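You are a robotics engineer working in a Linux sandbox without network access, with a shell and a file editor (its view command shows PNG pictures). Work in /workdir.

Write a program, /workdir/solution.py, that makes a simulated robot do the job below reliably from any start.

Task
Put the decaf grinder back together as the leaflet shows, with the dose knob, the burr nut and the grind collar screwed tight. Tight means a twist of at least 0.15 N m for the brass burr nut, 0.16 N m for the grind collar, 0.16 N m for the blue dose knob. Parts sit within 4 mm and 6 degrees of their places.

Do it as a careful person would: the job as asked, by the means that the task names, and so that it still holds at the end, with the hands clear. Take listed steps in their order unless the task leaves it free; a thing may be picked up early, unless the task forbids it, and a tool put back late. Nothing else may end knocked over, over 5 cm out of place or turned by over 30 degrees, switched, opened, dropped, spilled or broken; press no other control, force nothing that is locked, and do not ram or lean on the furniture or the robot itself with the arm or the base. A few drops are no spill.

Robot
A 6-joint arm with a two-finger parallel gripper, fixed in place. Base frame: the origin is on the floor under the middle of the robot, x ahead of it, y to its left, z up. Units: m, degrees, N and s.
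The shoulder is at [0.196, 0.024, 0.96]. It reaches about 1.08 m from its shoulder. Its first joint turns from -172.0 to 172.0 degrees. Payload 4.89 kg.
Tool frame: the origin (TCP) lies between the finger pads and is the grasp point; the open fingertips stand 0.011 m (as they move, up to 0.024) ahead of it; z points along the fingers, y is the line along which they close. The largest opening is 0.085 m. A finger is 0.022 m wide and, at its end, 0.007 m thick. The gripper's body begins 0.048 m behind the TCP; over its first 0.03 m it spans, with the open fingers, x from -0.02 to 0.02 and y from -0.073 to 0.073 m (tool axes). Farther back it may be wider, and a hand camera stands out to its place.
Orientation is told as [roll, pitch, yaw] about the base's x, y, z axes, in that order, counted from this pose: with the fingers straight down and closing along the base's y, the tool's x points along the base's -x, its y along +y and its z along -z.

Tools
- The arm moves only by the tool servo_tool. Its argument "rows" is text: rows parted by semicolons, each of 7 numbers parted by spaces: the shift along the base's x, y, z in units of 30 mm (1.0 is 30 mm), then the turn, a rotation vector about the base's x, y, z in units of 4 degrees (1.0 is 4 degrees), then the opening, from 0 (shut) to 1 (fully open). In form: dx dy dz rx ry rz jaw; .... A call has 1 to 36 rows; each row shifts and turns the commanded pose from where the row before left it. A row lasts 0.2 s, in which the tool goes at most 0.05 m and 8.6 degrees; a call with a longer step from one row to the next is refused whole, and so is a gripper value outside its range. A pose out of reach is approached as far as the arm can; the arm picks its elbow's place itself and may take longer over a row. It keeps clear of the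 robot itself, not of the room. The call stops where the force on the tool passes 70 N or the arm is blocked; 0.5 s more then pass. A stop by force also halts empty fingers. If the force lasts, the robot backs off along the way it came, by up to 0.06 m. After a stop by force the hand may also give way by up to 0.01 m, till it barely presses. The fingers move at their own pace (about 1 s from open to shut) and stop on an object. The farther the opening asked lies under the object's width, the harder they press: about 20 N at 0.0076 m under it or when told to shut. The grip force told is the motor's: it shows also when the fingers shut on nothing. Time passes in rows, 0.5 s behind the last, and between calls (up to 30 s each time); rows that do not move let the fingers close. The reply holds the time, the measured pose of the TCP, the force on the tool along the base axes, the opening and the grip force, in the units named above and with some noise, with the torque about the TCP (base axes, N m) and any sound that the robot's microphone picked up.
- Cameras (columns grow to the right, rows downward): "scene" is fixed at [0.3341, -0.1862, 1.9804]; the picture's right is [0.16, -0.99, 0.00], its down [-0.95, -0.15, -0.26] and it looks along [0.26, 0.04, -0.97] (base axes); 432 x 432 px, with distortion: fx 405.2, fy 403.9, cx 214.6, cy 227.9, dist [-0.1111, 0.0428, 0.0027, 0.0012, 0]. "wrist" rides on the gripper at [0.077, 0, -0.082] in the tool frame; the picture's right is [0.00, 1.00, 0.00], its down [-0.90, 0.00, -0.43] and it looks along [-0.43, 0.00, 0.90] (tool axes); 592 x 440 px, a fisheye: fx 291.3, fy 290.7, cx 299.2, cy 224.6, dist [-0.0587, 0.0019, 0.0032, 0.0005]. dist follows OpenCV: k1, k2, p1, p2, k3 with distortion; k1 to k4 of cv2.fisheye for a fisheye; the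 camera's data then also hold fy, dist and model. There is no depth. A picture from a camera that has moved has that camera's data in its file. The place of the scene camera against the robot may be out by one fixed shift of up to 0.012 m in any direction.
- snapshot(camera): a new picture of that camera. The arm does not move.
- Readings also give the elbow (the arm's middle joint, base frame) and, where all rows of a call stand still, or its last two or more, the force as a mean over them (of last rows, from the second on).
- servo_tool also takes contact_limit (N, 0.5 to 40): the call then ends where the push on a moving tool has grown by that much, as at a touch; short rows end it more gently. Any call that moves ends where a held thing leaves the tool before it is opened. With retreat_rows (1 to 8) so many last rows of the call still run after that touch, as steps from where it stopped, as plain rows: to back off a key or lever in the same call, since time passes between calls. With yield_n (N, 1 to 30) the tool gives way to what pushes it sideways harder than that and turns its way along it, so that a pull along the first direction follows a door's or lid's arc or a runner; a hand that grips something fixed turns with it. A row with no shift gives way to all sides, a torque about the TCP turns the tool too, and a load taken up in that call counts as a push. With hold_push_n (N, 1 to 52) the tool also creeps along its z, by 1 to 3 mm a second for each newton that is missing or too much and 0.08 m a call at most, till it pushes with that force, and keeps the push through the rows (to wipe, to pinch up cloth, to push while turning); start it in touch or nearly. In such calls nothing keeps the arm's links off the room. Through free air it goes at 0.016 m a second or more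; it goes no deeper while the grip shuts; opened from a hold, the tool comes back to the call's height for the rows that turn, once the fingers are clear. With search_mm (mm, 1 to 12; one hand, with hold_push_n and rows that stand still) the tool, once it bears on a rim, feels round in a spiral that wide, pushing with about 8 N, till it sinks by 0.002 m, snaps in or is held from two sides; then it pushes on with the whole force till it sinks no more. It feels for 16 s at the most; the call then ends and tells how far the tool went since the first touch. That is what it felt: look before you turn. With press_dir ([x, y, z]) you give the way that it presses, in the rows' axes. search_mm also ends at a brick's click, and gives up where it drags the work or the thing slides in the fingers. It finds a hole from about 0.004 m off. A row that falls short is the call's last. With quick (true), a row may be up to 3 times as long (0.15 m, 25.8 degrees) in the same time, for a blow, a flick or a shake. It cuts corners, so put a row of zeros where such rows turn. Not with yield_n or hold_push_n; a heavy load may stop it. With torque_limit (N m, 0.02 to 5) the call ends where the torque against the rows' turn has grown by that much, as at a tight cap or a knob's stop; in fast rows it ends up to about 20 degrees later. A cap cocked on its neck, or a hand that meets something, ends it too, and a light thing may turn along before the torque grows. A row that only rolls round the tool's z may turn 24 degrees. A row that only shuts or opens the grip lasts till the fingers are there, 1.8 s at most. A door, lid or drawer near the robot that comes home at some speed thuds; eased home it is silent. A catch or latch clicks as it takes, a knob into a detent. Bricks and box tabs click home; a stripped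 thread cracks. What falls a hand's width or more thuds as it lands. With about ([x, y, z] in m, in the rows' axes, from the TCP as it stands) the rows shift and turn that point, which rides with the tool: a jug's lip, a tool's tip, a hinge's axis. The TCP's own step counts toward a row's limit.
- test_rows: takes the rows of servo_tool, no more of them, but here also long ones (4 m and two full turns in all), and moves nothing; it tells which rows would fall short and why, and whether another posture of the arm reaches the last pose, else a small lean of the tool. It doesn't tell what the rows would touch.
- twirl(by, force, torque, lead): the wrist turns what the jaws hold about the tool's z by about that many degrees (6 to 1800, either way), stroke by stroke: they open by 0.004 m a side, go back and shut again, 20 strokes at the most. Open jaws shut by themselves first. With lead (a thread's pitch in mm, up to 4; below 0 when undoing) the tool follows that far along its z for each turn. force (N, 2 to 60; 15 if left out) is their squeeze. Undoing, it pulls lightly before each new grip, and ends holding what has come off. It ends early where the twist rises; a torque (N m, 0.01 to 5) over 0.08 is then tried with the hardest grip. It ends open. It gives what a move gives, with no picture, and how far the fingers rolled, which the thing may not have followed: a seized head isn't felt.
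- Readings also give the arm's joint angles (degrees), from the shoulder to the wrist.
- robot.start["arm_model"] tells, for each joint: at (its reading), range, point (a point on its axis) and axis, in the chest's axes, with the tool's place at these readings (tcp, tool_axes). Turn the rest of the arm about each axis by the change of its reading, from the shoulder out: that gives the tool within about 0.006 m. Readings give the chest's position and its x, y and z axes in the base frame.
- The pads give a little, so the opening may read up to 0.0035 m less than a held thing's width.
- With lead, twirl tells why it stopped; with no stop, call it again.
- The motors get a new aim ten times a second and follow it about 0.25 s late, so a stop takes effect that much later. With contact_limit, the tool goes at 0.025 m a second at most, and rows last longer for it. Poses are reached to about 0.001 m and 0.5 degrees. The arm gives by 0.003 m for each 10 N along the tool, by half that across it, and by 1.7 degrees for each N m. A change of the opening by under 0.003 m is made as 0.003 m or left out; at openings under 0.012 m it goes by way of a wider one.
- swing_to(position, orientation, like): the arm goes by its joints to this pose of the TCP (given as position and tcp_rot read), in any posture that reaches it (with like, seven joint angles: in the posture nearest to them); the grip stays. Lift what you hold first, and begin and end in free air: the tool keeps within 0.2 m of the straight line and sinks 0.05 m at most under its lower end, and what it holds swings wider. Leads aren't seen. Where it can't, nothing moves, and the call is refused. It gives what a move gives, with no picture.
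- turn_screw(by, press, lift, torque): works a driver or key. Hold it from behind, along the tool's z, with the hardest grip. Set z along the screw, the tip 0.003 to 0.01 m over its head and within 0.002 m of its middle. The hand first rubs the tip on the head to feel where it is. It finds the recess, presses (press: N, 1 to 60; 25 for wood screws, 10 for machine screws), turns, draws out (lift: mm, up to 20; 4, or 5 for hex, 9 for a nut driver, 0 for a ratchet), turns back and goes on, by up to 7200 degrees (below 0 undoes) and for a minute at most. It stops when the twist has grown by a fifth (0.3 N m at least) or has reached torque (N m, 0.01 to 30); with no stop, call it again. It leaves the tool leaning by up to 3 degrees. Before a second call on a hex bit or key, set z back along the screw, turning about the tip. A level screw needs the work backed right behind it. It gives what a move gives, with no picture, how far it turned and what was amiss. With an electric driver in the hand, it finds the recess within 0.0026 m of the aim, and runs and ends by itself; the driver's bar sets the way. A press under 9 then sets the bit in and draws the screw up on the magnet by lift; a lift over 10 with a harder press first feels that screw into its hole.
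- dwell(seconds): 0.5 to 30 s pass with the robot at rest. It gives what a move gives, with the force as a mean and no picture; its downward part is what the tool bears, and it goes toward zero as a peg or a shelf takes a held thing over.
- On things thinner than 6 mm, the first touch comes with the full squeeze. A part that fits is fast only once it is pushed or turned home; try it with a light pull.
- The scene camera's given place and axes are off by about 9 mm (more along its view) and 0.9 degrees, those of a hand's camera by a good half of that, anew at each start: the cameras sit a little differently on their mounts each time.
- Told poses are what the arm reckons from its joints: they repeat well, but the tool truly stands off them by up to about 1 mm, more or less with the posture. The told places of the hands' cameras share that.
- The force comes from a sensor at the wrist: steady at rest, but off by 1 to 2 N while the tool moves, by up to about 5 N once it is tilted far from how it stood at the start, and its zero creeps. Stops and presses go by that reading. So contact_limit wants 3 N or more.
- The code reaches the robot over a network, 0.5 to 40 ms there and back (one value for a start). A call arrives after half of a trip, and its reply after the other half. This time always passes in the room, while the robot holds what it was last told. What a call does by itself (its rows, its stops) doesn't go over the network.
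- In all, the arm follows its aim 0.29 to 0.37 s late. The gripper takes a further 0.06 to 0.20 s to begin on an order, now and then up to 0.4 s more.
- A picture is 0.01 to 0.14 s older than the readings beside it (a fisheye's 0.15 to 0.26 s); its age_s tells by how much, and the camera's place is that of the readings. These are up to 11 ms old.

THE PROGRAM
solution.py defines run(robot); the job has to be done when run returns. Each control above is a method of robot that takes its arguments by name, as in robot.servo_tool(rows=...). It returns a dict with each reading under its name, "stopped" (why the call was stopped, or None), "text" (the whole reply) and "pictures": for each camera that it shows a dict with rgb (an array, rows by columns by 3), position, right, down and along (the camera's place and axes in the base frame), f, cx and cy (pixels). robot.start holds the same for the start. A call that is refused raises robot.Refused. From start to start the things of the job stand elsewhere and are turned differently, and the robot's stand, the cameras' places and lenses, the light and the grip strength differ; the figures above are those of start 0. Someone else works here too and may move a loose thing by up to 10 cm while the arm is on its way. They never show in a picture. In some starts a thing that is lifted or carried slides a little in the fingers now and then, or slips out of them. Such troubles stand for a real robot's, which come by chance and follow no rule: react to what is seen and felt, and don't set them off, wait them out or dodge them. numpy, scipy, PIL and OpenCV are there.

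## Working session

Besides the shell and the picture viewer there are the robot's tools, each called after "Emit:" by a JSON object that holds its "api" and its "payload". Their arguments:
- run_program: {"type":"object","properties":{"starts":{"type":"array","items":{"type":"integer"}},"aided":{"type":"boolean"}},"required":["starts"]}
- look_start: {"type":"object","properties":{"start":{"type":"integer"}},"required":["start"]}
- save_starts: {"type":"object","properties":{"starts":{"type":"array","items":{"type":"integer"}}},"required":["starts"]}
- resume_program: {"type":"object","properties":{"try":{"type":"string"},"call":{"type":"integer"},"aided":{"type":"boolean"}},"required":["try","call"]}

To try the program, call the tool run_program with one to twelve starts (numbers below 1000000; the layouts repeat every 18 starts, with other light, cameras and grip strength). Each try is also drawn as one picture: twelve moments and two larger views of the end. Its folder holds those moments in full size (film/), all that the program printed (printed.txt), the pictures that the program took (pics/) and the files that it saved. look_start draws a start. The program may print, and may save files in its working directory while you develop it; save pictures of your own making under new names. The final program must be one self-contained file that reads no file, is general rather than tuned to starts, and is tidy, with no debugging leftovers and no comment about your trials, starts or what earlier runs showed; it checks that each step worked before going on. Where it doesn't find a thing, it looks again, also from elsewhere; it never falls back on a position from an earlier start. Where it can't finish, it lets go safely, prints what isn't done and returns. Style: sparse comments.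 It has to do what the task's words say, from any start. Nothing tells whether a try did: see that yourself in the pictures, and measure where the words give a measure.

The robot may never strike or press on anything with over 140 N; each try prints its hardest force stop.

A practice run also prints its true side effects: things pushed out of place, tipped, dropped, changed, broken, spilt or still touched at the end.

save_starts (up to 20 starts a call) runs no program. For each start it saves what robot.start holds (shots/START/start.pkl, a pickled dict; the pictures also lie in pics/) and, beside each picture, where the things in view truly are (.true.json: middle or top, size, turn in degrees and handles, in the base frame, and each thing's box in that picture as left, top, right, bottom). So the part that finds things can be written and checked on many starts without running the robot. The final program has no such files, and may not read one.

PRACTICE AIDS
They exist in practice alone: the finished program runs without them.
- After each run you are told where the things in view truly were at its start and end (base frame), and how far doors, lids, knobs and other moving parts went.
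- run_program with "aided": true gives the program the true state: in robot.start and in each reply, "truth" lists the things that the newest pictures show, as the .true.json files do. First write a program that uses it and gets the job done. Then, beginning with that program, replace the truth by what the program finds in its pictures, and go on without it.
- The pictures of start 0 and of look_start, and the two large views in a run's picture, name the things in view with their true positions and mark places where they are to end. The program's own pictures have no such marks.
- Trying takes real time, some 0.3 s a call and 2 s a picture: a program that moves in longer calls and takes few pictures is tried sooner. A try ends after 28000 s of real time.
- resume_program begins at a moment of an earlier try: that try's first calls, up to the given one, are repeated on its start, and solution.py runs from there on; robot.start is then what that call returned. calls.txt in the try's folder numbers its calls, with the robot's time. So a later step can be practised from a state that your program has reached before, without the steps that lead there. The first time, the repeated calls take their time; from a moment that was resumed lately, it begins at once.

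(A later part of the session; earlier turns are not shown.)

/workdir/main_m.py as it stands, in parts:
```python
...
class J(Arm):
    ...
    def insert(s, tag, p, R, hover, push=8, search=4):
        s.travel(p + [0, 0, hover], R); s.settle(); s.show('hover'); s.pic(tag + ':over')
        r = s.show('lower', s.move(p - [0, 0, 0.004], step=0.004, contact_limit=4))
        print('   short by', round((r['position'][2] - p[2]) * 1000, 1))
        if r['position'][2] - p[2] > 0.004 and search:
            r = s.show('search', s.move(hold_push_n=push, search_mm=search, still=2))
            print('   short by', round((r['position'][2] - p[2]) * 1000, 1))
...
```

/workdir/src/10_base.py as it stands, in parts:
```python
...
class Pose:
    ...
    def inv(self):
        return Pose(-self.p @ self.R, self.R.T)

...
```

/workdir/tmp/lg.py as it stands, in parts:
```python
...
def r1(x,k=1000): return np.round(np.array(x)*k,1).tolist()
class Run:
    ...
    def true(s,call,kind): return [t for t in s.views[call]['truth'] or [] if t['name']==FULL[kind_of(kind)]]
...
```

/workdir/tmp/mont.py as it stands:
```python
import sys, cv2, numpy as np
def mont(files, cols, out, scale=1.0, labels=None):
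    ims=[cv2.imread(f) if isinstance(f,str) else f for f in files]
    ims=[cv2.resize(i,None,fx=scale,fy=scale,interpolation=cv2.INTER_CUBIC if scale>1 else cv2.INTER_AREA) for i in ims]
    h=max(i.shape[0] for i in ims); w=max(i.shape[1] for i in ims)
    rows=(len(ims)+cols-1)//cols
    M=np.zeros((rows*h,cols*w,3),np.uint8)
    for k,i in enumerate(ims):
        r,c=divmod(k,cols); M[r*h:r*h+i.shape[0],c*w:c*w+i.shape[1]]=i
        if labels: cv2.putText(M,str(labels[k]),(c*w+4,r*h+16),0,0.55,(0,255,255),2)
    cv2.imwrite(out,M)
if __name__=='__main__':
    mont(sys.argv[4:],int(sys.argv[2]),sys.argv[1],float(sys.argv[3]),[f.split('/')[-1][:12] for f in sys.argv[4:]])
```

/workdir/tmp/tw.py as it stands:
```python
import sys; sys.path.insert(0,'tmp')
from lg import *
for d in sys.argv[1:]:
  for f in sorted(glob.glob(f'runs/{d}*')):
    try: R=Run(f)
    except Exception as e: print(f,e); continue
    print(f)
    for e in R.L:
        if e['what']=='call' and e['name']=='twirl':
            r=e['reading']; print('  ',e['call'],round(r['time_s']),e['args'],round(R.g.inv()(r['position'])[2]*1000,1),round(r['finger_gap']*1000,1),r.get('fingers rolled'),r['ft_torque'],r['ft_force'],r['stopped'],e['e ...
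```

```bash
cd /workdir && python3 tmp/tw.py 015_start64 013_start38 | cut -c1-170; python3 tmp/lg.py 018_start82 247 345 | cut -c1-220
```

```text
runs/015_start64
   97 252 {'by': 1800, 'force': 20, 'torque': 0.24, 'lead': 1.25} 168.1 37.4 1050.0 [-0.01, 0.05, 0.0] [0.4, 0.1, 0.4] None ['fingers rolled: 1050.0', 'strokes: 7'] {'str
   98 318 {'by': 1510.0, 'force': 20, 'torque': 0.24, 'lead': 1.25} 164.9 37.4 900.0 [0.03, -0.05, -0.01] [-0.3, -0.2, 0.0] None ['fingers rolled: 900.0', 'strokes: 6'] {
   99 354 {'by': 610.0, 'force': 40, 'torque': 0.24, 'lead': 1.25} 164.1 36.3 200.0 [0.03, -0.08, 0.01] [-0.6, -0.2, 0.0] the twist at the wrist rose to the torque asked 
   187 557 {'by': 1800, 'force': 20, 'torque': 0.24, 'lead': 1.25} 227.4 31.6 1050.0 [0.0, -0.06, 0.01] [-0.4, -0.1, 0.4] None ['fingers rolled: 1050.0', 'strokes: 7'] {'
   188 619 {'by': 1510.0, 'force': 20, 'torque': 0.24, 'lead': 1.25} 224.5 31.6 900.0 [-0.01, -0.06, 0.02] [-0.4, 0.0, 0.5] None ['fingers rolled: 900.0', 'strokes: 6'] {
   189 658 {'by': 610.0, 'force': 40, 'torque': 0.24, 'lead': 1.25} 224.3 31.6 298.0 [-0.05, -0.04, 0.01] [-0.3, 0.2, 0.7] the twist at the wrist rose to the torque asked
   284 898 {'by': 1480.0, 'force': 20, 'torque': 0.24, 'lead': 2.2} 241.8 69.8 1050.0 [-0.09, -0.04, 0.0] [-0.3, 0.7, 0.5] None ['fingers rolled: 1050.0', 'strokes: 7'] {
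   285 923 {'by': 430.0, 'force': 40, 'torque': 0.24, 'lead': 2.2} 241.1 70.6 28.0 [-0.1, 0.0, 0.0] [0.1, 0.7, -0.4] the twist at the wrist rose to the torque asked for [
runs/013_start38
   100 251 {'by': 1800, 'force': 20, 'torque': 0.24, 'lead': 1.25} 167.8 36.4 1050.0 [0.02, 0.06, -0.03] [0.4, -0.1, 0.1] None ['fingers rolled: 1050.0', 'strokes: 7'] {'
   101 314 {'by': 1510.0, 'force': 20, 'torque': 0.24, 'lead': 1.25} 164.9 36.4 900.0 [0.11, 0.1, -0.01] [0.7, -0.7, -0.4] None ['fingers rolled: 900.0', 'strokes: 6'] {'
   102 350 {'by': 610.0, 'force': 30, 'torque': 0.24, 'lead': 1.25} 164.8 36.4 203.0 [0.12, 0.13, 0.0] [1.0, -0.7, -0.6] the twist at the wrist rose to the torque asked f
   181 532 {'by': 1800, 'force': 20, 'torque': 0.24, 'lead': 1.25} 227.4 31.6 1060.0 [-0.03, 0.09, -0.01] [0.6, 0.4, 0.0] None ['fingers rolled: 1060.0', 'strokes: 7'] {'
   182 594 {'by': 1500.0, 'force': 20, 'torque': 0.24, 'lead': 1.25} 225.3 31.6 900.0 [0.04, 0.18, -0.02] [1.4, -0.3, -0.1] None ['fingers rolled: 900.0', 'strokes: 6'] {
   183 628 {'by': 600.0, 'force': 30, 'torque': 0.24, 'lead': 1.25} 224.8 31.6 204.0 [-0.01, 0.08, -0.01] [0.7, 0.2, -0.4] the twist at the wrist rose to the torque asked
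   272 849 {'by': 1480.0, 'force': 20, 'torque': 0.24, 'lead': 2.2} 242.1 70.4 1050.0 [0.02, 0.16, -0.02] [1.2, 0.0, -0.5] None ['fingers rolled: 1050.0', 'strokes: 7'] {
   273 871 {'by': 430.0, 'force': 20, 'torque': 0.24, 'lead': 2.2} 242.1 70.0 19.0 [0.01, 0.14, -0.02] [1.0, 0.2, -0.6] the twist at the wrist rose to the torque asked fo
247 649.4 twirl 1 {'by': -690.0, 'force': 40, 'lead': -1.25} [-2, 1, 232] [0, 0, 15] [0.9, 0.3, 1.4] [-0.03, 0.13, 0.02] 0.0 the jaws are shut, and hold nothing ['fingers rolled: 0.0', 'strokes: 0', 'stopped: the jaws ar
248 650.3 servo 1 {} [-2, 1, 232] [0, 0, 15] [1.0, 0.2, 1.3] [-0.03, 0.14, 0.02] 0.0  
249 652.6 servo 8 {'contact_limit': 11} [-1, 1, 247] [0, 0, 15] [1.1, 0.0, 0.3] [0.0, 0.16, 0.0] 0.0  
250 654.2 servo 1 {} [-1, 1, 247] [0, 0, 15] [1.3, 0.0, 0.3] [0.01, 0.2, 0.0] 28.1  
251 656.1 servo 6 {} [-2, 1, 298] [0, 0, 15] [1.1, -0.2, 0.5] [0.01, 0.16, 0.0] 28.1  
252 658.4 servo 7 {} [-24, -81, 316] [0, 0, -10] [1.1, 0.2, 0.5] [-0.03, 0.18, 0.02] 28.1  
254 660.6 servo 7 {} [7, 86, 316] [0, 0, -11] [1.3, -0.2, 0.7] [0.02, 0.18, 0.01] 28.1  
256 662.6 servo 6 {} [56, -10, 316] [0, 0, -10] [0.8, 0.3, 0.9] [-0.05, 0.14, 0.02] 28.1  
     ('sight', 'nut') {'score': 0.38, 'newest': 0.83, 'pose': [-3.0, 0.4, 209.0], 'old': [-1.1, 1.2, 203.5], 'up': True}
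258 664.8 servo 5 {} [-2, 0, 265] [0, 0, -15] [1.5, -0.4, 0.7] [0.06, 0.2, 0.02] 34.0  
     ('sight', 'nut') {'score': 0.34, 'newest': 0.25, 'pose': [-3.0, 0.4, 209.6], 'old': [-3.0, 0.4, 209.0], 'up': True}
260 667.2 servo 7 {'contact_limit': 5} [-3, 0, 237] [0, 0, -15] [1.1, 0.1, 1.0] [-0.01, 0.16, 0.03] 34.0  
261 668.7 servo 1 {} [-3, 0, 237] [0, 0, -15] [1.0, -0.1, 1.0] [0.02, 0.16, 0.02] 0.0  
262 670.2 servo 1 {} [-3, 0, 237] [0, 0, -15] [1.2, 0.0, 1.1] [0.0, 0.18, 0.03] 34.0  
263 671.1 servo 1 {} [-3, 0, 237] [0, 0, -15] [1.1, -0.2, 0.8] [0.02, 0.17, 0.03] 34.0  
264 673.1 servo 6 {} [-3, 0, 287] [0, 0, -15] [1.2, -0.2, 0.3] [0.02, 0.17, 0.01] 34.0  
265 675.1 servo 5 {} [-27, -81, 322] [0, 0, -10] [1.3, 0.4, 0.4] [-0.06, 0.2, 0.02] 34.0  
267 677.3 servo 7 {} [5, 85, 322] [0, 0, -11] [1.2, -0.2, 0.9] [0.03, 0.17, 0.01] 34.0  
269 679.3 servo 6 {} [54, -11, 323] [0, 0, -11] [0.8, 0.1, 0.8] [-0.02, 0.13, 0.01] 34.0  
     ('sight', 'nut') {'score': 0.36, 'newest': 0.82, 'pose': [-3.4, 0.1, 210.1], 'old': [-3.0, 0.4, 209.6], 'up': True}
271 681.4 servo 6 {} [-33, -90, 260] [0, 0, 0] [1.3, 0.1, 0.7] [0.0, 0.19, 0.02] 34.0  
273 684.9 servo 13 {} [106, 1, 220] [0, 0, 0] [1.1, 0.0, 0.9] [0.0, 0.18, 0.04] 34.0  
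275 688.4 servo 13 {} [-33, 90, 220] [0, 0, 0] [0.9, -0.1, 1.0] [0.01, 0.13, 0.03] 34.0  
     ('search', 'nut') {'found': (np.float64(0.4773421190802878), array([0.79801441, 0.00239514, 0.93094938]), 89.9999999884548, True)}
277 695.4 servo 11 {} [0, -76, 302] [0, 0, -10] [1.0, 0.1, 0.6] [-0.02, 0.15, 0.01] 34.0  
279 697.6 servo 7 {} [30, 95, 301] [0, 0, -10] [1.3, 0.1, 0.9] [-0.02, 0.18, 0.03] 34.0  
281 699.6 servo 6 {} [81, -3, 302] [0, 0, -10] [1.4, 0.3, 0.7] [-0.05, 0.21, 0.02] 34.0  
     ('sight', 'nut') {'score': 0.5, 'newest': 0.49, 'pose': [18.3, 10.4, 191.3], 'old': [27.2, 1.9, 191.8], 'up': True}
     ('stray', 'hopper') {'score': 0.68}
283 712.0 servo 9 {} [9, 2, 243] [0, -15, 15] [0.7, 0.5, 1.5] [-0.07, 0.14, 0.03] 30.8  
     ('sight', 'nut') {'score': 0.44, 'newest': 0.22, 'pose': [18.4, 10.4, 191.8], 'old': [24.4, -0.5, 191.4], 'up': True}
285 714.3 servo 7 {'contact_limit': 5} [17, 3, 215] [0, -15, 15] [0.4, 0.5, 1.5] [-0.09, 0.11, 0.02] 30.8  
286 715.8 servo 1 {} [17, 3, 215] [0, -15, 15] [0.4, 0.8, 1.7] [-0.12, 0.1, 0.01] 13.2  
     ('gripped', 'nut') {'pose': [24.0, 0.3, 191.8], 'tool': [16.8, 3.5, 214.6]}
288 722.8 servo 29 {} [-44, 197, 57] [0, -15, 30] [0.1, 0.4, 1.6] [-0.09, 0.08, 0.02] 13.2  
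     ('hover', 'nut') {'pose': [-36.0, 194.9, 35.4], 'old': [-36.0, 194.9, 34.5]}
290 725.0 servo 7 {'contact_limit': 4} [-44, 197, 33] [0, -15, 30] [0.4, 0.4, 2.1] [-0.08, 0.1, 0.03] 13.2 stopped in row 7: the force on the tool changed by as much a 
291 726.3 servo 1 {} [-44, 197, 33] [0, -15, 30] [0.2, 0.4, 1.7] [-0.08, 0.08, 0.03] 24.8  
292 728.2 servo 6 {} [-56, 190, 81] [0, -15, 30] [0.6, 0.4, 1.0] [-0.07, 0.11, 0.0] 24.8  
293 730.7 servo 8 {} [14, 205, 151] [0, 0, 6] [1.0, 0.1, 0.4] [-0.02, 0.15, 0.0] 24.8  
     ('sight', 'nut') {'score': 0.6, 'newest': 0.6, 'pose': [-38.0, 192.2, 9.8], 'old': [-35.6, 195.6, 9.8], 'up': False}
     ('stray', 'carrier') {'score': 0.46}
     ('stray', 'collar') {'score': 0.75}
     ('stray', 'spring 1') {'score': 0.97}
295 745.3 servo 24 {} [-67, 241, 52] [0, 52, 121] [0.9, 2.1, -1.3] [-0.24, -0.05, -0.13] 33.5  
     ('sight', 'nut') {'score': 0.72, 'newest': 0.72, 'pose': [-38.2, 192.2, 9.8], 'old': [-38.0, 192.2, 9.8], 'up': False}
297 748.1 servo 10 {'contact_limit': 5} [-50, 212, 25] [0, 52, 121] [0.7, 2.4, -1.7] [-0.33, -0.1, -0.12] 33.5  
298 749.5 servo 1 {} [-50, 212, 25] [0, 52, 121] [0.6, 2.2, -1.5] [-0.3, -0.1, -0.11] 20.5  
     ('gripped', 'nut') {'pose': [-37.3, 192.8, 9.8], 'tool': [-49.3, 211.6, 24.7]}
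300 755.6 servo 36 {} [-51, 192, 234] [-14, -28, 60] [-0.5, 1.0, 2.1] [-0.18, 0.07, -0.06] 0.0 stopped in row 27: the held thing left the tool; the command ['heard: thud']
301 757.1 servo 1 {} [-51, 192, 234] [-14, -28, 60] [-0.5, 0.7, 2.0] [-0.15, 0.07, -0.05] 28.1  
302 759.1 servo 6 {} [-73, 178, 277] [-14, -28, 60] [-0.5, 0.8, 1.7] [-0.14, 0.03, -0.06] 28.1  
303 762.6 servo 14 {} [-70, 107, 220] [0, 0, 0] [0.6, 0.1, 0.7] [-0.01, 0.1, 0.03] 28.1  
305 764.8 servo 7 {} [70, 197, 220] [0, 0, 0] [0.6, 0.0, 0.7] [0.0, 0.09, 0.01] 28.1  
307 767.1 servo 7 {} [-70, 288, 220] [0, 0, 0] [1.1, 0.0, 0.8] [0.01, 0.15, 0.02] 28.1  
     ('search', 'nut') {'found': (np.float64(0.7854512075067154), array([0.73837815, 0.09669872, 0.73902883]), 0.0, False)}
309 769.8 servo 7 {} [52, 227, 150] [0, 0, -3] [0.8, 0.3, 0.6] [-0.04, 0.12, 0.02] 28.1  
311 771.8 servo 6 {} [-51, 199, 151] [0, 0, -3] [1.2, -0.1, 0.5] [0.01, 0.18, 0.02] 28.1  
313 774.4 servo 9 {} [8, 132, 150] [0, 0, 42] [0.6, 0.1, 0.7] [-0.02, 0.09, 0.03] 28.1  
     ('sight', 'nut') {'score': 0.86, 'newest': 0.86, 'pose': [-32.8, 96.3, 0.0], 'old': [-32.4, 96.2, -0.1], 'up': False}
315 782.9 servo 23 {} [-32, 113, 52] [0, -22, -90] [1.5, 0.7, -0.6] [-0.1, 0.19, -0.03] 34.0  
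     ('sight', 'nut') {'score': 0.67, 'newest': 0.65, 'pose': [-33.4, 95.2, 0.0], 'old': [-32.8, 96.3, 0.0], 'up': False}
317 784.2 servo 2 {} [-33, 111, 53] [0, -22, -90] [1.4, 0.8, -0.8] [-0.13, 0.19, -0.03] 34.0  
318 786.1 servo 6 {'contact_limit': 5} [-34, 101, 29] [0, -22, -90] [1.3, 0.9, -0.4] [-0.11, 0.18, -0.02] 34.0  
319 787.4 servo 1 {} [-34, 101, 29] [0, -22, -90] [1.2, 0.7, -0.3] [-0.08, 0.18, -0.02] 20.8  
     ('gripped', 'nut') {'pose': [-33.3, 94.9, 0.0], 'tool': [-33.8, 101.3, 29.6]}
321 794.2 servo 29 {} [-42, 206, 55] [0, -22, -75] [1.2, 1.0, -0.7] [-0.12, 0.15, -0.03] 20.8  
     ('hover', 'nut') {'pose': [-39.6, 200.0, 25.6], 'old': [-39.6, 200.0, 25.4]}
323 796.5 servo 7 {'contact_limit': 4} [-41, 206, 29] [0, -22, -75] [1.5, 0.8, 0.0] [-0.14, 0.14, -0.02] 20.8 stopped in row 7: the force on the tool changed by as much a 
324 797.8 servo 1 {} [-41, 206, 29] [0, -22, -75] [1.1, 1.0, -0.6] [-0.16, 0.13, -0.02] 28.1  
325 799.8 servo 6 {} [-46, 224, 76] [0, -22, -75] [1.2, 0.6, -0.9] [-0.1, 0.13, -0.05] 28.1  
326 803.8 servo 16 {} [14, 205, 150] [0, 0, 5] [0.6, 0.0, 0.4] [-0.01, 0.12, 0.02] 28.1  
     ('sight', 'nut') {'score': 0.88, 'newest': 0.88, 'pose': [-39.6, 200.7, 0.1], 'old': [-40.0, 200.0, 0.0], 'up': False}
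     ('stray', 'carrier') {'score': 0.4}
     ('stray', 'collar') {'score': 0.76}
     ('stray', 'spring 1') {'score': 0.94}
328 806.5 servo 6 {} [-40, 201, 55] [0, 0, 1] [1.0, 0.2, 0.5] [-0.02, 0.15, 0.01] 34.0  
     ('sight', 'nut') {'score': 0.82, 'newest': 0.82, 'pose': [-39.4, 200.9, -0.0], 'old': [-39.6, 200.7, 0.1], 'up': False}
330 807.7 servo 2 {} [-39, 200, 55] [0, 0, 0] [1.0, -0.1, 0.7] [0.02, 0.15, 0.01] 34.0  
331 809.9 servo 7 {'contact_limit': 5} [-39, 200, 27] [0, 0, 0] [0.7, 0.0, 0.9] [-0.01, 0.11, 0.04] 34.0  
332 811.2 servo 1 {} [-39, 200, 27] [0, 0, 0] [0.9, 0.1, 0.9] [-0.02, 0.14, 0.04] 20.5  
     ('gripped', 'nut') {'pose': [-39.5, 200.9, 0.0], 'tool': [-38.7, 200.8, 27.2]}
334 818.2 servo 30 {} [0, 0, 248] [0, 0, -15] [1.0, -0.1, 0.6] [0.01, 0.15, 0.03] 20.5  
     ('hover', 'nut') {'pose': [-0.1, -0.3, 221.1], 'old': [-0.1, -0.3, 221.2]}
336 819.5 servo 2 {} [1, 0, 248] [0, 0, -16] [0.7, 0.1, 0.3] [-0.01, 0.11, 0.02] 20.5  
337 820.6 servo 2 {} [0, 0, 248] [0, 0, -16] [0.5, -0.2, 0.3] [0.03, 0.09, 0.03] 20.5  
338 821.7 servo 2 {} [1, 0, 248] [0, 0, -16] [0.8, 0.0, 0.3] [0.0, 0.13, 0.02] 20.5  
339 822.9 servo 2 {} [0, -1, 249] [0, 0, -16] [0.8, 0.3, 0.3] [-0.03, 0.12, 0.02] 20.5  
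340 824.0 servo 2 {} [1, 0, 248] [0, 0, -16] [0.6, 0.1, 0.3] [0.0, 0.1, 0.02] 20.5  
341 825.1 servo 2 {} [0, 0, 249] [0, 0, -16] [0.4, -0.1, 0.4] [0.02, 0.06, 0.02] 20.5  
342 826.9 servo 5 {'contact_limit': 4} [1, 0, 231] [0, 0, -16] [0.5, -0.2, 1.1] [0.0, 0.09, 0.01] 20.5 stopped in row 5: the force on the tool changed by as much a 
     ('lowered', 'nut') {'height': np.float64(-0.0), 'pose': [-0.2, -0.2, 203.4]}
343 891.6 twirl 1 {'by': 1800, 'force': 20, 'torque': 0.24, 'lead': 1.25} [0, 0, 228] [0, 0, -165] [0.7, 0.1, 0.4] [-0.02, 0.11, 0.02] 31.6  ['fingers rolled: 1050.0', 'strokes: 7']
     ('twirled', 'nut') {'rolled': 1050.0, 'why': '', 'pose': [0.6, 0.2, 200.6]}
344 954.4 twirl 1 {'by': 1510.0, 'force': 20, 'torque': 0.24, 'lead': 1.25} [0, 0, 225] [0, 0, -165] [0.7, 0.2, 0.6] [-0.02, 0.1, 0.02] 31.6  ['fingers rolled: 900.0', 'strokes: 6']
     ('twirled', 'nut') {'rolled': 900.0, 'why': '', 'pose': [0.5, 0.1, 197.3]}
345 1017.0 twirl 1 {'by': 610.0, 'force': 40, 'torque': 0.24, 'lead': 1.25} [0, 0, 224] [0, 0, 120] [1.1, 0.1, 0.4] [-0.01, 0.17, 0.02] 32.1 the twist at the wrist rose to the torque asked for ['fingers rolled: 421.0', '
     ('twirled', 'nut') {'rolled': 421.0, 'why': 'the twist at the wrist rose to the torque asked for', 'pose': [-0.0, -0.8, 196.8]}
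```

```bash
cd /workdir && cat > tmp/tr.py <<'E'
import sys; sys.path.insert(0,'tmp')
from lg import *
R=Run(sys.argv[1]); kind=sys.argv[2]; last=None
for c in sorted(R.views):
    for t in R.true(c,kind):
        p=t.get('centre'); 
        s=(r1(R.g.inv()(p)),t.get('tilt'),t.get('yaw'))
        if s!=last: print(c,s)
        last=s
E
python3 tmp/tr.py 018_start82 nut; echo; python3 tmp/tr.py 018_start83 knob; echo; python3 tmp/tr.py 018_start85 nut; ls runs/018_start82
```

```text
2 ([-106.5, 298.6, 7.8], 0, -170.0)
230 ([-0.8, -0.5, 227.8], 0, 160.0)
253 ([20.2, 4.5, 192.8], 90, -150.0)
287 ([20.2, 4.5, 192.8], 90, -165.0)
289 ([-40.6, 198.5, 35.8], 90, -151.0)
294 ([-42.6, 197.5, 11.8], 90, -151.0)
299 ([-41.6, 197.5, 10.8], 90, -150.0)
304 ([-33.7, 95.5, 6.8], 180, -153.0)
320 ([-34.7, 95.5, 7.8], 180, -153.0)
322 ([-40.6, 200.5, 32.8], 180, -139.0)
333 ([-40.6, 200.5, 7.8], 180, -139.0)
335 ([-0.8, -0.5, 228.8], 179, -153.0)
348 ([-0.8, -0.5, 202.8], 180, -159.0)

2 ([110.6, 334.0, 7.7], 0, 138.0)
85 ([110.6, 335.0, 7.7], 0, 137.0)
88 ([-122.1, -0.5, 168.7], 0, 107.0)
111 ([22.2, 163.2, 6.7], 180, -122.0)
132 ([22.2, 164.2, 6.7], 180, -122.0)
135 ([-122.1, -0.5, 167.7], 180, -136.0)
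145 ([-120.1, 0.5, 143.7], 180, -147.0)

2 ([-34.8, 191.6, 8.3], 0, -39.0)
193 ([-0.0, -0.4, 228.3], 0, -55.0)
217 ([-21.0, -5.4, 189.3], 180, 60.0)
304 ([-21.0, -6.4, 190.3], 179, 59.0)
306 ([-39.8, 200.6, 31.3], 169, 74.0)
311 ([-40.8, 199.6, 7.3], 180, 75.0)
316 ([-40.8, 199.6, 8.3], 180, 75.0)
318 ([-0.0, 0.6, 228.3], 180, 60.0)
326 ([-0.0, -0.4, 203.3], 180, 52.0)
calls.txt
film.png
log.pkl
printed.txt
solution.py
```

```bash
cd /workdir && cat > tmp/lw2.py <<'E'
import sys; sys.path.insert(0,'tmp')
from lg import *
for d in sys.argv[1:]:
  for f in sorted(glob.glob(f'runs/{d}*')):
    try: R=Run(f)
    except Exception as e: continue
    C=[e for e in R.L if e['what']=='call']
    for a,b in zip(C,C[1:]):
        if b['name']=='twirl' and a['name']!='twirl' and b['args']['by']==1800 and a['reading']['finger_gap']<0.026 and a['reading']['finger_gap']>0.01:
            r,q=a['reading'],b['reading']
            print(f[5:],b['call'],r1(R.g.inv()(r['position'])),r['tcp_rot'],r['ft_force'],round(r['finger_gap']*1000,1),r.get('gripper_force'),'->',r1(R.g.inv()(q['position'])),round(q['tcp_rot'][2]),q.get('fingers rolled'),round(q['time_s']-r['time_s']),q['stopped'],[x for x in b['extra'] if 'heard' in x])
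E
python3 tmp/lw2.py 013 015 018; grep -n "^23[6-9]" runs/018_start82/calls.txt | cut -c1-400; cat dev/log.py
```

```text
013_start38 100 [-119.6, 0.3, 171.7] [-0.2, -0.3, -15.2] [0.4, 0.2, 0.1] 24.1 41.0 -> [-120.0, 0.4, 167.8] -166 1050.0 66 None []
013_start38 181 [-0.5, 0.3, 230.6] [-0.3, 0.3, 0.0] [0.3, 0.1, 0.6] 20.7 40.9 -> [0.4, -0.1, 227.4] -160 1060.0 63 None []
013_start41 94 [-119.7, 0.1, 170.5] [0.0, 0.0, -15.1] [1.1, 0.0, 1.3] 24.4 32.8 -> [-120.7, -0.2, 168.0] -175 1060.0 66 None []
013_start41 174 [1.0, -0.2, 230.8] [0.3, -0.1, -15.0] [0.4, -0.4, -0.4] 20.4 33.4 -> [-0.4, 0.4, 231.6] -175 1060.0 64 None []
013_start43 95 [-119.4, 0.2, 171.9] [0.1, 0.1, -0.2] [0.3, -0.4, 0.4] 24.8 32.3 -> [-119.9, 0.5, 169.2] -160 1060.0 67 None []
013_start43 190 [0.2, 0.2, 230.5] [0.0, -0.4, 0.3] [-0.2, 1.0, 0.1] 20.8 33.2 -> [0.1, 0.3, 227.6] -159 1060.0 67 None []
013_start49 87 [-120.4, 0.4, 172.2] [0.2, -0.1, -15.2] [-0.1, 0.4, 0.5] 24.9 20.0 -> [-120.2, 0.6, 169.5] -165 1050.0 67 None []
013_start49 159 [-0.3, 0.5, 231.0] [-0.1, 0.1, -14.9] [0.0, -0.6, 0.5] 20.3 20.3 -> [0.2, 0.3, 228.9] -165 1050.0 64 None []
013_start51 97 [-120.6, 0.1, 170.9] [0.4, 0.2, -15.6] [0.8, 0.6, 0.7] 23.9 37.6 -> [-119.8, 0.7, 168.2] -165 1050.0 68 None []
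013_start51 173 [0.0, 0.2, 231.2] [0.2, -0.1, -14.6] [-1.6, 1.4, -0.8] 20.8 37.3 -> [0.3, 0.8, 231.2] -164 1050.0 65 None []
013_start52 111 [-119.6, 0.2, 171.9] [0.1, -0.1, -14.8] [-0.1, 0.0, -0.2] 24.8 26.8 -> [-119.9, 0.3, 168.7] -164 1050.0 66 None []
013_start52 205 [-0.1, 0.2, 231.0] [0.1, 0.0, -14.9] [0.3, -0.7, -3.9] 20.8 26.7 -> [-0.5, 0.1, 229.7] -165 1050.0 63 None []
013_start55 88 [-119.2, 0.0, 171.1] [0.1, -0.2, -60.5] [-0.1, -0.1, 1.2] 24.7 24.0 -> [-120.3, 0.3, 168.6] 149 1050.0 66 None []
013_start55 169 [-0.1, 0.4, 230.7] [0.3, 0.2, -60.1] [-0.7, 0.0, 0.5] 20.4 23.9 -> [0.2, 0.2, 228.9] 149 1050.0 63 None []
013_start62 89 [-119.7, -0.3, 171.1] [0.1, 0.2, -15.1] [0.2, -0.5, 1.4] 24.8 29.0 -> [-120.0, -0.4, 167.8] -165 1050.0 66 None []
013_start62 263 [0.9, -0.3, 230.9] [0.0, 0.4, 0.3] [-0.1, 0.2, 0.9] 20.6 28.7 -> [0.6, -0.2, 227.6] -159 1060.0 65 None []
015_start64 97 [-119.7, 0.5, 170.8] [0.2, -0.3, -15.3] [-0.2, 0.2, 1.6] 24.6 25.8 -> [-120.9, -0.0, 168.1] -164 1050.0 68 None []
015_start64 187 [0.0, 0.4, 230.7] [-0.1, 0.1, -14.8] [0.1, -0.4, 1.6] 20.7 25.9 -> [0.1, -0.0, 227.4] -164 1050.0 64 None []
015_start65 103 [-119.6, -0.4, 171.9] [0.5, 0.0, -0.1] [1.1, -1.5, 0.8] 24.5 24.7 -> [-119.0, 0.7, 168.0] -160 1060.0 66 None []
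015_start65 179 [0.2, -0.2, 230.5] [-0.1, 0.0, -15.2] [0.8, -1.5, 0.6] 20.3 24.6 -> [0.4, -0.5, 227.6] -155 1040.0 63 None []
015_start66 92 [-119.2, -0.2, 170.7] [0.0, -0.1, -44.7] [0.4, 0.5, 1.2] 24.3 31.7 -> [-119.7, 0.1, 168.6] 165 1050.0 66 None []
015_start66 163 [0.3, -0.7, 230.6] [0.0, 0.0, -44.7] [-0.7, 1.0, 0.7] 20.7 31.7 -> [0.8, -0.5, 227.8] 165 1050.0 65 None []
015_start67 109 [-120.5, -0.4, 171.3] [0.1, -0.3, -14.8] [1.3, 0.4, 0.8] 24.3 26.9 -> [-120.2, -0.1, 168.6] -165 1050.0 64 None []
015_start67 179 [-0.5, -0.4, 230.5] [0.3, -0.6, -14.5] [0.5, -0.4, 1.0] 20.4 26.8 -> [-0.3, -0.3, 228.0] -165 1050.0 62 None []
015_start68 113 [-119.5, 0.3, 171.8] [0.0, 0.1, -45.2] [0.4, 1.3, 1.1] 25.0 36.1 -> [-120.1, 0.3, 169.0] 154 1060.0 67 None []
015_start68 191 [0.3, 0.1, 231.1] [0.0, -0.4, -59.9] [-0.2, 0.9, 1.0] 20.5 35.7 -> [0.4, 0.8, 228.0] 160 1040.0 65 None []
015_start69 106 [-120.0, 0.5, 168.5] [0.2, 0.2, -15.1] [1.3, -0.4, -0.1] 23.9 28.1 -> [-120.1, 0.5, 166.3] -164 1050.0 67 None []
015_start69 176 [-0.5, 0.5, 231.2] [-0.1, 0.1, -14.9] [0.0, 0.5, 0.5] 20.9 28.4 -> [0.1, 0.3, 228.2] -164 1050.0 64 None []
015_start70 96 [-119.9, 0.1, 172.1] [0.2, -0.1, -15.1] [1.5, 0.0, 0.8] 24.9 30.6 -> [-119.2, 0.1, 169.7] -164 1050.0 66 None []
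015_start70 176 [0.6, 0.3, 230.4] [0.1, 0.1, -15.0] [1.1, -0.1, 0.3] 20.9 30.9 -> [-0.1, -0.3, 226.3] -165 1050.0 65 None []
015_start71 105 [-119.8, -0.3, 171.5] [0.5, -0.1, -60.3] [2.2, -0.4, 0.5] 24.0 20.8 -> [-119.9, 0.7, 168.8] -161 1000.0 63 None []
015_start71 185 [0.0, 0.3, 230.8] [0.4, -0.2, 0.3] [-0.1, -0.2, 1.7] 20.8 20.9 -> [0.6, 0.4, 228.3] -161 1060.0 62 None []
015_start72 121 [-119.5, -0.1, 170.7] [-0.2, -0.1, -30.5] [0.9, -2.0, -0.4] 24.5 43.9 -> [-119.8, 0.2, 167.8] 179 1050.0 65 None []
015_start72 228 [-0.1, 0.1, 232.0] [0.1, -0.3, -14.9] [1.1, -0.4, -1.0] 20.8 44.3 -> [0.2, 0.4, 230.9] -176 1060.0 64 None []
015_start73 101 [-119.9, -0.0, 171.4] [0.0, 0.2, -60.2] [0.4, -0.3, 0.5] 24.7 22.7 -> [-119.7, -0.4, 167.1] 150 1050.0 67 None []
015_start73 180 [-0.1, -0.1, 230.7] [0.0, -0.1, -60.1] [0.4, 0.1, 0.4] 20.4 22.8 -> [0.2, -0.3, 226.3] 150 1050.0 65 None []
015_start75 166 [-118.7, -0.2, 170.7] [0.1, 0.6, -15.5] [-1.0, -0.7, 0.6] 24.9 21.8 -> [-119.5, -0.3, 167.7] -166 1050.0 65 None []
015_start75 284 [-0.4, -0.2, 230.6] [0.8, -0.1, -14.8] [-1.1, -0.3, 1.1] 20.3 21.7 -> [0.1, -0.0, 227.9] -165 1050.0 63 None []
015_start78 96 [-120.6, 0.8, 171.1] [0.3, -0.3, -29.4] [0.7, -0.1, 1.4] 24.5 28.0 -> [-120.1, 0.7, 167.8] -170 1040.0 66 None []
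015_start78 171 [-0.1, 0.4, 230.7] [0.2, 0.3, -44.9] [-0.3, -0.6, 0.3] 20.5 27.9 -> [-1.0, -0.2, 228.5] -165 1020.0 64 None []
018_start74 98 [-119.9, 0.2, 171.9] [0.0, 0.1, -14.8] [0.2, -0.6, 0.1] 24.0 24.7 -> [-120.1, 0.2, 169.1] -165 1050.0 64 None []
018_start74 180 [0.2, 0.3, 230.5] [-0.4, -0.1, 0.2] [0.0, -0.2, 0.3] 20.8 24.5 -> [0.1, 0.2, 226.8] -160 1060.0 63 None []
018_start76 110 [-120.2, 0.8, 170.7] [0.1, -0.1, -15.3] [0.0, 1.0, 1.0] 24.8 19.6 -> [-120.2, 1.0, 167.8] -165 1050.0 66 None []
018_start76 193 [-0.6, 0.7, 230.7] [0.2, -0.4, -15.0] [-0.5, 0.3, -0.9] 20.5 20.1 -> [-0.4, 0.7, 228.7] -164 1050.0 64 None []
018_start77 95 [-119.9, 0.0, 170.7] [0.1, 0.3, -14.8] [-0.3, 0.6, 1.2] 24.5 29.7 -> [-119.9, 0.2, 167.8] -174 1060.0 65 None []
018_start77 171 [0.3, -0.1, 230.4] [0.3, 0.0, -15.0] [0.3, -0.3, 0.9] 20.5 30.0 -> [-0.3, 0.1, 228.1] -176 1060.0 64 None []
018_start79 97 [-119.9, -0.3, 171.0] [0.3, 0.2, 0.3] [0.2, 0.2, 0.1] 24.8 21.8 -> [-120.6, 0.0, 168.7] -159 1060.0 66 None []
018_start79 179 [0.4, -0.0, 230.6] [-0.3, 0.8, -0.2] [0.3, 0.3, 0.0] 20.9 21.9 -> [-0.3, -0.5, 226.9] -160 1060.0 63 None []
018_start80 107 [-119.6, 0.1, 171.6] [0.1, -0.2, -14.8] [0.5, 0.0, 0.5] 25.0 39.1 -> [-119.8, 0.3, 168.9] -164 1050.0 67 None []
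018_start80 192 [0.5, -0.1, 230.2] [0.1, -0.7, 0.3] [0.5, 0.4, 0.6] 20.5 38.8 -> [0.9, 0.5, 226.6] -160 1060.0 65 None []
018_start81 98 [-119.4, -0.7, 170.6] [-0.2, -0.5, -15.3] [-0.1, 0.4, 0.7] 24.9 28.8 -> [-119.5, -1.1, 168.6] -166 1050.0 64 None []
018_start81 195 [0.3, -0.4, 230.1] [0.1, -0.1, -15.3] [-1.0, 0.4, 0.7] 20.4 28.8 -> [1.4, -0.5, 226.4] -166 1050.0 63 None []
018_start82 113 [-119.5, -0.1, 171.1] [0.1, 0.2, -15.0] [0.8, 0.0, 0.9] 24.3 24.8 -> [-120.4, -0.1, 167.1] -164 1050.0 66 None []
018_start82 238 [-0.3, -0.2, 230.6] [-0.1, 0.2, -15.0] [1.6, -0.1, -3.5] 20.8 25.1 -> [-1.7, 0.9, 231.7] 15 150.0 21 the grip shut on nothing []
018_start82 343 [0.7, -0.5, 230.6] [0.0, 0.5, -15.6] [0.5, -0.2, 1.1] 20.5 24.7 -> [-0.1, -0.1, 227.8] -165 1050.0 65 None []
018_start83 96 [-120.1, 0.2, 170.8] [0.1, 0.0, 0.2] [0.6, 0.1, -0.8] 24.5 26.7 -> [-120.6, 0.2, 172.6] 20 160.0 22 the grip shut on nothing []
018_start83 140 [-119.6, 0.5, 170.7] [0.2, 0.1, 0.3] [0.7, -0.1, 1.4] 24.5 26.2 -> [-119.4, 0.8, 168.2] -159 1060.0 67 None []
018_start83 220 [0.3, 0.1, 230.5] [0.1, 0.0, -15.0] [1.7, 0.3, 2.4] 20.5 27.4 -> [-0.3, 0.3, 227.9] -155 1040.0 65 None []
018_start84 112 [-119.6, -0.2, 171.8] [0.0, 0.0, -45.1] [0.3, 0.2, 0.3] 24.1 20.8 -> [-119.6, -0.3, 168.9] 164 1050.0 64 None []
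018_start84 192 [1.2, -0.1, 231.2] [0.4, 0.3, -44.9] [-0.4, 0.5, 0.2] 20.7 20.5 -> [0.3, -0.1, 228.3] 164 1050.0 62 None []
018_start85 118 [-119.8, 0.0, 171.9] [0.0, 0.0, -14.6] [-0.4, -0.2, 0.8] 24.4 35.6 -> [-119.5, -0.2, 169.2] -164 1050.0 68 None []
018_start85 200 [-0.7, 0.0, 230.5] [-0.3, -0.1, -14.7] [0.9, 0.0, -3.8] 20.5 36.0 -> [-1.4, 0.8, 233.0] 15 150.0 22 the grip shut on nothing []
018_start85 321 [0.6, -0.7, 230.2] [0.3, -0.1, -15.0] [0.3, -0.2, 0.6] 20.5 35.8 -> [-0.2, -0.2, 227.8] -164 1050.0 65 None []
018_start86 103 [-119.0, 0.3, 171.5] [0.1, -0.3, -45.2] [0.8, -0.1, 0.6] 24.8 34.2 -> [-119.9, 0.2, 167.9] 155 1060.0 66 None []
018_start86 177 [0.2, 0.1, 230.6] [-0.2, -0.1, -59.7] [0.7, 0.2, 0.6] 20.4 33.7 -> [0.1, -0.3, 226.4] 161 1040.0 65 None []
018_start87 91 [-119.5, -0.2, 171.2] [0.1, 0.2, -15.2] [0.9, 0.3, 1.8] 24.0 21.8 -> [-119.9, 0.1, 168.1] -165 1050.0 66 None []
018_start87 165 [0.1, 0.3, 229.8] [-0.2, -0.3, -15.4] [1.5, 0.8, 0.9] 20.8 21.4 -> [-0.2, 0.2, 226.7] -165 1050.0 64 None []
236:236 606.7 s servo_tool
237:237 608.4 s servo_tool
238:238 629.4 s twirl
239:239 631.6 s twirl
import pickle, time, os, sys, traceback
LOG = []
def r1(x, k=1000): return np.round(np.array(x) * k, 1).tolist()
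class Spy:
    def __init__(s, robot, calls=0):
        s.r, s.start, s.Refused, s.calls, s.truth, s.time, s.loud = robot, robot.start, robot.Refused, calls, None, 0, False
    def __getattr__(s, name):
        def call(**k):
            r = getattr(s.r, name)(**k); s.calls += 1
            s.time = r.get('time_s', s.time)
            if name == 'snapshot':
                s.truth = r.get('truth'); s.picture = {k: v for k, v in r['pictures']['wrist'].items() if k != 'rgb'}
            else:
                known = ('time_s', 'position', 'tcp_rot', 'ft_force', 'ft_torque', 'finger_gap', 'gripper_force', 'joint angles', 'elbow', 'chest position', 'chest axes', 'mean force', "joints allow a turn about the tool's z of")
                extra = [l[:170] for l in r['text'].split('\n') if l.split(':')[0] not in known and l != r['stopped']]
                LOG.append(dict(what='call', call=s.calls, name=name, args={a: b for a, b in k.items() if a != 'rows'}, rows=k.get('rows', '').count(';') + 1, extra=extra, reading={a: b for a, b in r.items() if a not in ('truth', 'pictures', 'text')}))
            return r
        return call
_look = Hand.look
def look(self):
    v = _look(self); s = self.robot
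    LOG.append(dict(what='view', call=s.calls, time=s.time, picture=s.picture, tool=(v.tool.p, v.tool.R), gap=v.gap, truth=s.truth)); v.call = s.calls
    return v
Hand.look = look
def note(self, *words, **values):
    s = self.hand.robot
    LOG.append(dict(what='note', call=s.calls, time=s.time, words=words, values={k: (v.p, v.R) if isinstance(v, Pose) else v for k, v in values.items()}))
Seeker.note = note
def freeze(job):
    return dict(mount=(job.hand.mount.p, job.hand.mount.R), cam=(job.hand.from_camera.p, job.hand.from_camera.R), jaw=job.hand.jaw, things={n: (t.kind, t.pose.p, t.pose.R, t.loose, t.perched) for n, t in job.scene.things.items()})
def thaw(robot, state):
    job = Job.__new__(Job); h = job.hand = Hand.__new__(Hand)
    h.robot, h.reading, h.jaw, h.mount, h.from_camera = robot, robot.start, state['jaw'], Pose(*state['mount']), Pose(*state['cam'])
    job.scene = Scene(Pose(*state['things']['grinder'][1:3])); job.planner = Planner(job.scene); job.load = None; job.grip_gap = 0.0; job.last_seen = {}
    job.scene.things.update({n: Thing(k, Pose(p, R), *l) for n, (k, p, R, *l) in state['things'].items()})
    return job
def checkpoint(job, name):
    s = job.hand.robot
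    job.hand.send([STILL])
    LOG.append(dict(what='state', call=s.calls, time=s.time, name=name, state=freeze(job), position=job.hand.reading['position']))
    pickle.dump(LOG, open('log.pkl', 'wb'))
def resumed(robot):
    import glob
    if robot.start['time_s'] < 1: return None
    for f in sorted(glob.glob('../*/log.pkl'), reverse=True):
        if int(f[3:6]) < 9: break
        try: L = pickle.load(open(f, 'rb'))
        except Exception: continue
        for e in L:
            if e['what'] == 'state' and abs(e['time'] - robot.start['time_s']) < 3 and norm(np.array(e['position']) - robot.start['position']) < 0.002:
                LOG.append(dict(e)); return e
    raise RuntimeError('no state')
_fit = Job.fit
def fit(self, step):
    checkpoint(self, step.name)
    return _fit(self, step)
Job.fit = fit
_run = run
def run(robot):
    global Job, STEPS
    state = resumed(robot); spy = Spy(robot, state['call'] if state else 0); t0 = time.process_time()
    try:
        if state:
            job = thaw(spy, state['state']); left = STEPS[[s.name for s in STEPS].index(state['name']):]
            try:
                while left:
                    job.fit(left[0]); left.pop(0)
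                print('The grinder is assembled.')
            except (GiveUp, Trouble, robot.Refused) as reason:
                print('Stopped:', reason, left[0].name)
            job.stand_clear()
        else:
            _run(spy)
    except Exception:
        traceback.print_exc(file=sys.stdout)
    finally:
        pickle.dump(LOG, open('log.pkl', 'wb'))
        print('time', spy.time, 'calls', spy.calls, 'cpu', round(time.process_time() - t0))
```

```bash
cd /workdir && diff -r tmp/src_run015 src | head -250
```

```text
diff -r tmp/src_run015/20_shapes.py src/20_shapes.py
140a141
>                    Block((-13, 13), (s * 30, s * 66), (-90, -55)),
158,159c159,161
<             ((10, half + 1, tip - 1.8), (10, half + 6, tip - 1.8)), ((11, half + 6.8, tip - 34), (11, half + 6.8, tip - 3))]
<     lines = [segment(vec(*a) * (MM, s * MM, MM), vec(*b) * (MM, s * MM, MM), 1.5 * MM) for a, b in ends for s in (-1, 1)]
---
>             ((10, half + 1, tip - 1.8), (10, half + 6, tip - 1.8)),
>             ((11, half + 6.8, tip - 34), (11, half + 6.8, tip - 3))]
>     lines = [segment(*np.array(pair) * (MM, s * MM, MM), 1.5 * MM) for pair in ends for s in (-1, 1)]
diff -r tmp/src_run015/30_view.py src/30_view.py
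9,10c9
<     Its masks mark the pixels within the lens's rim (frame), those clear of the hand as well (free),
<     and those that no known thing covers either (open).
---
>     Its masks mark the pixels that are clear of the hand (free), and those that no known thing covers either (open).
25c24
<         self.frame = np.uint8((np.hypot(u - self.centre[0], v - self.centre[1]) < cols / 2 - 12) & (v > 2) & (v < rows - 3))
---
>         frame = (np.hypot(u - self.centre[0], v - self.centre[1]) < cols / 2 - 12) & (v > 2) & (v < rows - 3)
27c26
<         self.free = self.open = self.frame * (1 - cv2.dilate(hand, np.ones((5, 5), np.uint8)))
---
>         self.free = self.open = np.uint8(frame) * (1 - cv2.dilate(hand, np.ones((5, 5), np.uint8)))
56c55,56
<             self.cache[key] = np.int32(np.round(self.project(pose(np.stack([P - T * shape.step, P + T * shape.step], 1)))))
---
>             dashes = np.stack([P - T * shape.step, P + T * shape.step], 1)
>             self.cache[key] = np.int32(np.round(self.project(pose(dashes))))
diff -r tmp/src_run015/45_find.py src/45_find.py
67c67
<     """How well the edges and the colours of a shape show at a pose, up to 1; trust is the share that edges alone earn."""
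---
>     """How well a shape's edges and colours show at a pose, up to 1; trust is the share that edges alone earn."""
diff -r tmp/src_run015/47_scene.py src/47_scene.py
86c86,87
<         return self.pose.turned(spin(toward(heading(self.pose.axis) + 90), self.stable_tilt - self.pose.tilt), self.centre)
---
>         hinge = toward(heading(self.pose.axis) + 90)
>         return self.pose.turned(spin(hinge, self.stable_tilt - self.pose.tilt), self.centre)
149c150
<         """Closes the parts of a picture that show known things; or only their edges and what rises well above a level."""
---
>         """Closes the parts of a picture that show known things; with a level, just their edges and what is higher."""
194,196c195,198
<         fits = []
<         for z, perched in [(z, False) for z in self.floors(thing) if abs(z - thing.bottom) < 10 * MM] + [(thing.bottom, True)] * thing.perched:
<             poses = [Pose((*thing.centre[:2], z), self.frame.R) * k for tilt in (0, 90) for k in ways_to_rest('spring', tilt)]
---
>         fits, ways = [], ways_to_rest('spring', 0) + ways_to_rest('spring', 90)
>         floors = [(z, False) for z in self.floors(thing) if abs(z - thing.bottom) < 10 * MM]
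>         for z, perched in floors + [(thing.bottom, True)] * thing.perched:
>             poses = [Pose((*thing.centre[:2], z), self.frame.R) * way for way in ways]
242c244
<         """Looks for a thing at any tilt, on the table or on other things; keeps the better of this find and the last."""
---
>         """Looks for a thing at any tilt, on the table or on other things; keeps an earlier find if it is better."""
diff -r tmp/src_run015/50_arm.py src/50_arm.py
49c49
<     """The degrees of turn from pose a to b, and the tool's axes at any share of it; the wrist stays within its range."""
---
>     """The degrees of turn from pose a to b within the wrist's range, and the tool's axes at any share of it."""
diff -r tmp/src_run015/55_hand.py src/55_hand.py
62,66c62,64
<             if norm(miss[:2]) < tolerance and abs(miss[2]) < 1.5 * MM and turn < math.radians(0.5):
<                 return None
<             stopped = self.move(pose, step=0.01, rest=1)
<             if stopped:
<                 return stopped
---
>             there = norm(miss[:2]) < tolerance and abs(miss[2]) < 1.5 * MM and turn < math.radians(0.5)
>             if there or norm(self.reading['ft_force'][:2]) > 8 or self.move(pose, step=0.01, rest=1):
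>                 break
diff -r tmp/src_run015/60_plan.py src/60_plan.py
142c142
<         steep = [grip for grip in grips(name, thing, lines, (22, -30, -52), OFFSETS[:3]) if grip.load.pose.axis[2] < -0.75]
---
>         steep = [k for k in grips(name, thing, lines, (22, -30, -52), OFFSETS[:3]) if k.load.pose.axis[2] < -0.75]
200c200,201
<         poses += [lifted(tool, 0.01).moved(d * toward(a)) for d in (0.04, 0.08, 0.12) for a in range(0, 360, 30) if load]
---
>         if load:
>             poses += [lifted(tool, 0.01).moved(d * toward(a)) for d in (0.04, 0.08, 0.12) for a in range(0, 360, 30)]
diff -r tmp/src_run015/70_work.py src/70_work.py
70c70
<         views = []
---
>         views, gap = [], self.hand.span
72,73c72,73
<             poses = (within_reach(self.scene.frame * Pose((x, y, z), tool_axes(0))) for z in np.arange(height, 0.5, 0.04))
<             pose = next((k for k in poses if self.planner.clear([k], self.hand.span, None, 20 * MM)), None)
---
>             poses = (self.scene.frame * Pose((x, y, z), tool_axes(0)) for z in np.arange(height, 0.5, 0.04))
>             pose = next((k for k in map(within_reach, poses) if self.planner.clear([k], gap, None, 20 * MM)), None)
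98c98
<         self.note('sight', name, score=found.score, newest=newest, pose=found.pose, old=thing.pose, perched=found.perched)
---
>         self.note('sight', name, score=found.score, newest=newest, pose=found.pose, old=thing.pose, up=found.perched)
209c209
<         pose = expected = thing.pose.moved(across * ((view.tool.p - tool.p) @ across))
---
>         pose = thing.pose.moved(across * ((view.tool.p - tool.p) @ across))
212c212
<         self.note('gripped', name, pose=pose, old=expected, tool=view.tool)
---
>         self.note('gripped', name, pose=pose, tool=view.tool)
235a236,240
>     def align(self, pose, tolerance):
>         self.check_grip()
>         self.hand.settle(self.holding_at(pose), self.load.pose.p, tolerance)
>         self.check_grip()
> 
244c249
<         self.hand.settle(self.holding_at(path[0]), self.load.pose.p, tolerance=1 * MM)
---
>         self.align(path[0], 1 * MM)
diff -r tmp/src_run015/80_job.py src/80_job.py
12c12
<     Step('pan', (-121, 0, 18), 4, slack=5),
---
>     Step('pan', (-119, 0, 18), 4, slack=5),
43,46c43,46
<             seat = self.seat(step)
<             over = lifted(seat, 12 * MM)
<             entries = [(abs(a) / 30, over.moved(seat.R @ toward(a + 180) * 0.11)) for a in range(-90, 91, 30)]
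<             return [(cost, [lifted(entry, 0.02), entry, over, seat]) for cost, entry in entries]
---
>             short = self.seat(step) * Pose((-3.5 * MM, 0, 0))
>             over = lifted(short, 12 * MM)
>             entries = [(abs(a) / 30, over * Pose(toward(a + 180) * 0.109)) for a in range(-90, 91, 30)]
>             return [(cost, [lifted(entry, 0.02), entry, over, short]) for cost, entry in entries]
74a75,78
>     def caught(self, step):
>         """Whether the load is held by its thread against a light pull."""
>         return bool(step.turns and self.hand.shift(16 * MM * UP, step=2 * MM, contact_limit=11) and self.gripping)
> 
81a86,87
>         elif self.caught(step):
>             return
83c89
<             hand.settle(self.holding_at(path[-2]), self.load.pose.p, (0.6 if self.load.shape.radius > 0.05 else 0.35) * MM)
---
>             self.align(path[-2], (0.6 if self.load.shape.radius > 0.05 else 0.35) * MM)
91c97
<             if miss[2] < step.slack and norm(miss[:2]) < 5 * MM:
---
>             if miss[2] < step.slack and norm(miss[:2]) < 5 * MM or self.caught(step):
98a105,126
>     def slide_home(self, step):
>         """Slides the load forward until it meets its stop."""
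>         seat = self.seat(step)
>         for _ in range(3):
>             short = (seat.p - self.held.p) @ seat.R[:, 0]
>             met = self.hand.shift((short + 6 * MM) * seat.R[:, 0], step=1.5 * MM, contact_limit=4)
>             self.check_grip()
>             self.note('slid', step.name, met=met, pose=self.held)
>             if not met:
>                 break
>             if norm((seat.p - self.held.p)[:2]) < 4 * MM:
>                 return self.hand.shift(-1 * MM * seat.R[:, 0], rest=2)
>         raise Trouble('it does not meet its stop')
> 
>     def reach_down(self, height):
>         """Lowers the opened fingers to their hold on a load that stands at a height, if they are too high for it."""
>         hand, hold = self.hand, self.load.hold
>         excess = hand.pose.p[2] - tip_reach(hold.width) - (height + hold.anchor[2] - hold.depth)
>         if excess > 2.5 * MM:
>             hand.set_gap(max(hold.free, hand.gap))
>             hand.shift((1 * MM - excess) * UP, step=2 * MM, rest=2, contact_limit=5)
> 
106a135
>             self.reach_down(self.seat(step).p[2] + step.thread * ahead / due)
120c149
<         if hand.shift((step.entry + HOVER) * UP, step=2 * MM, contact_limit=10) and self.gripping:
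---
>         if self.caught(step):
192a222,223
>                 elif step.kind == 'pan':
>                     self.slide_home(step)
```

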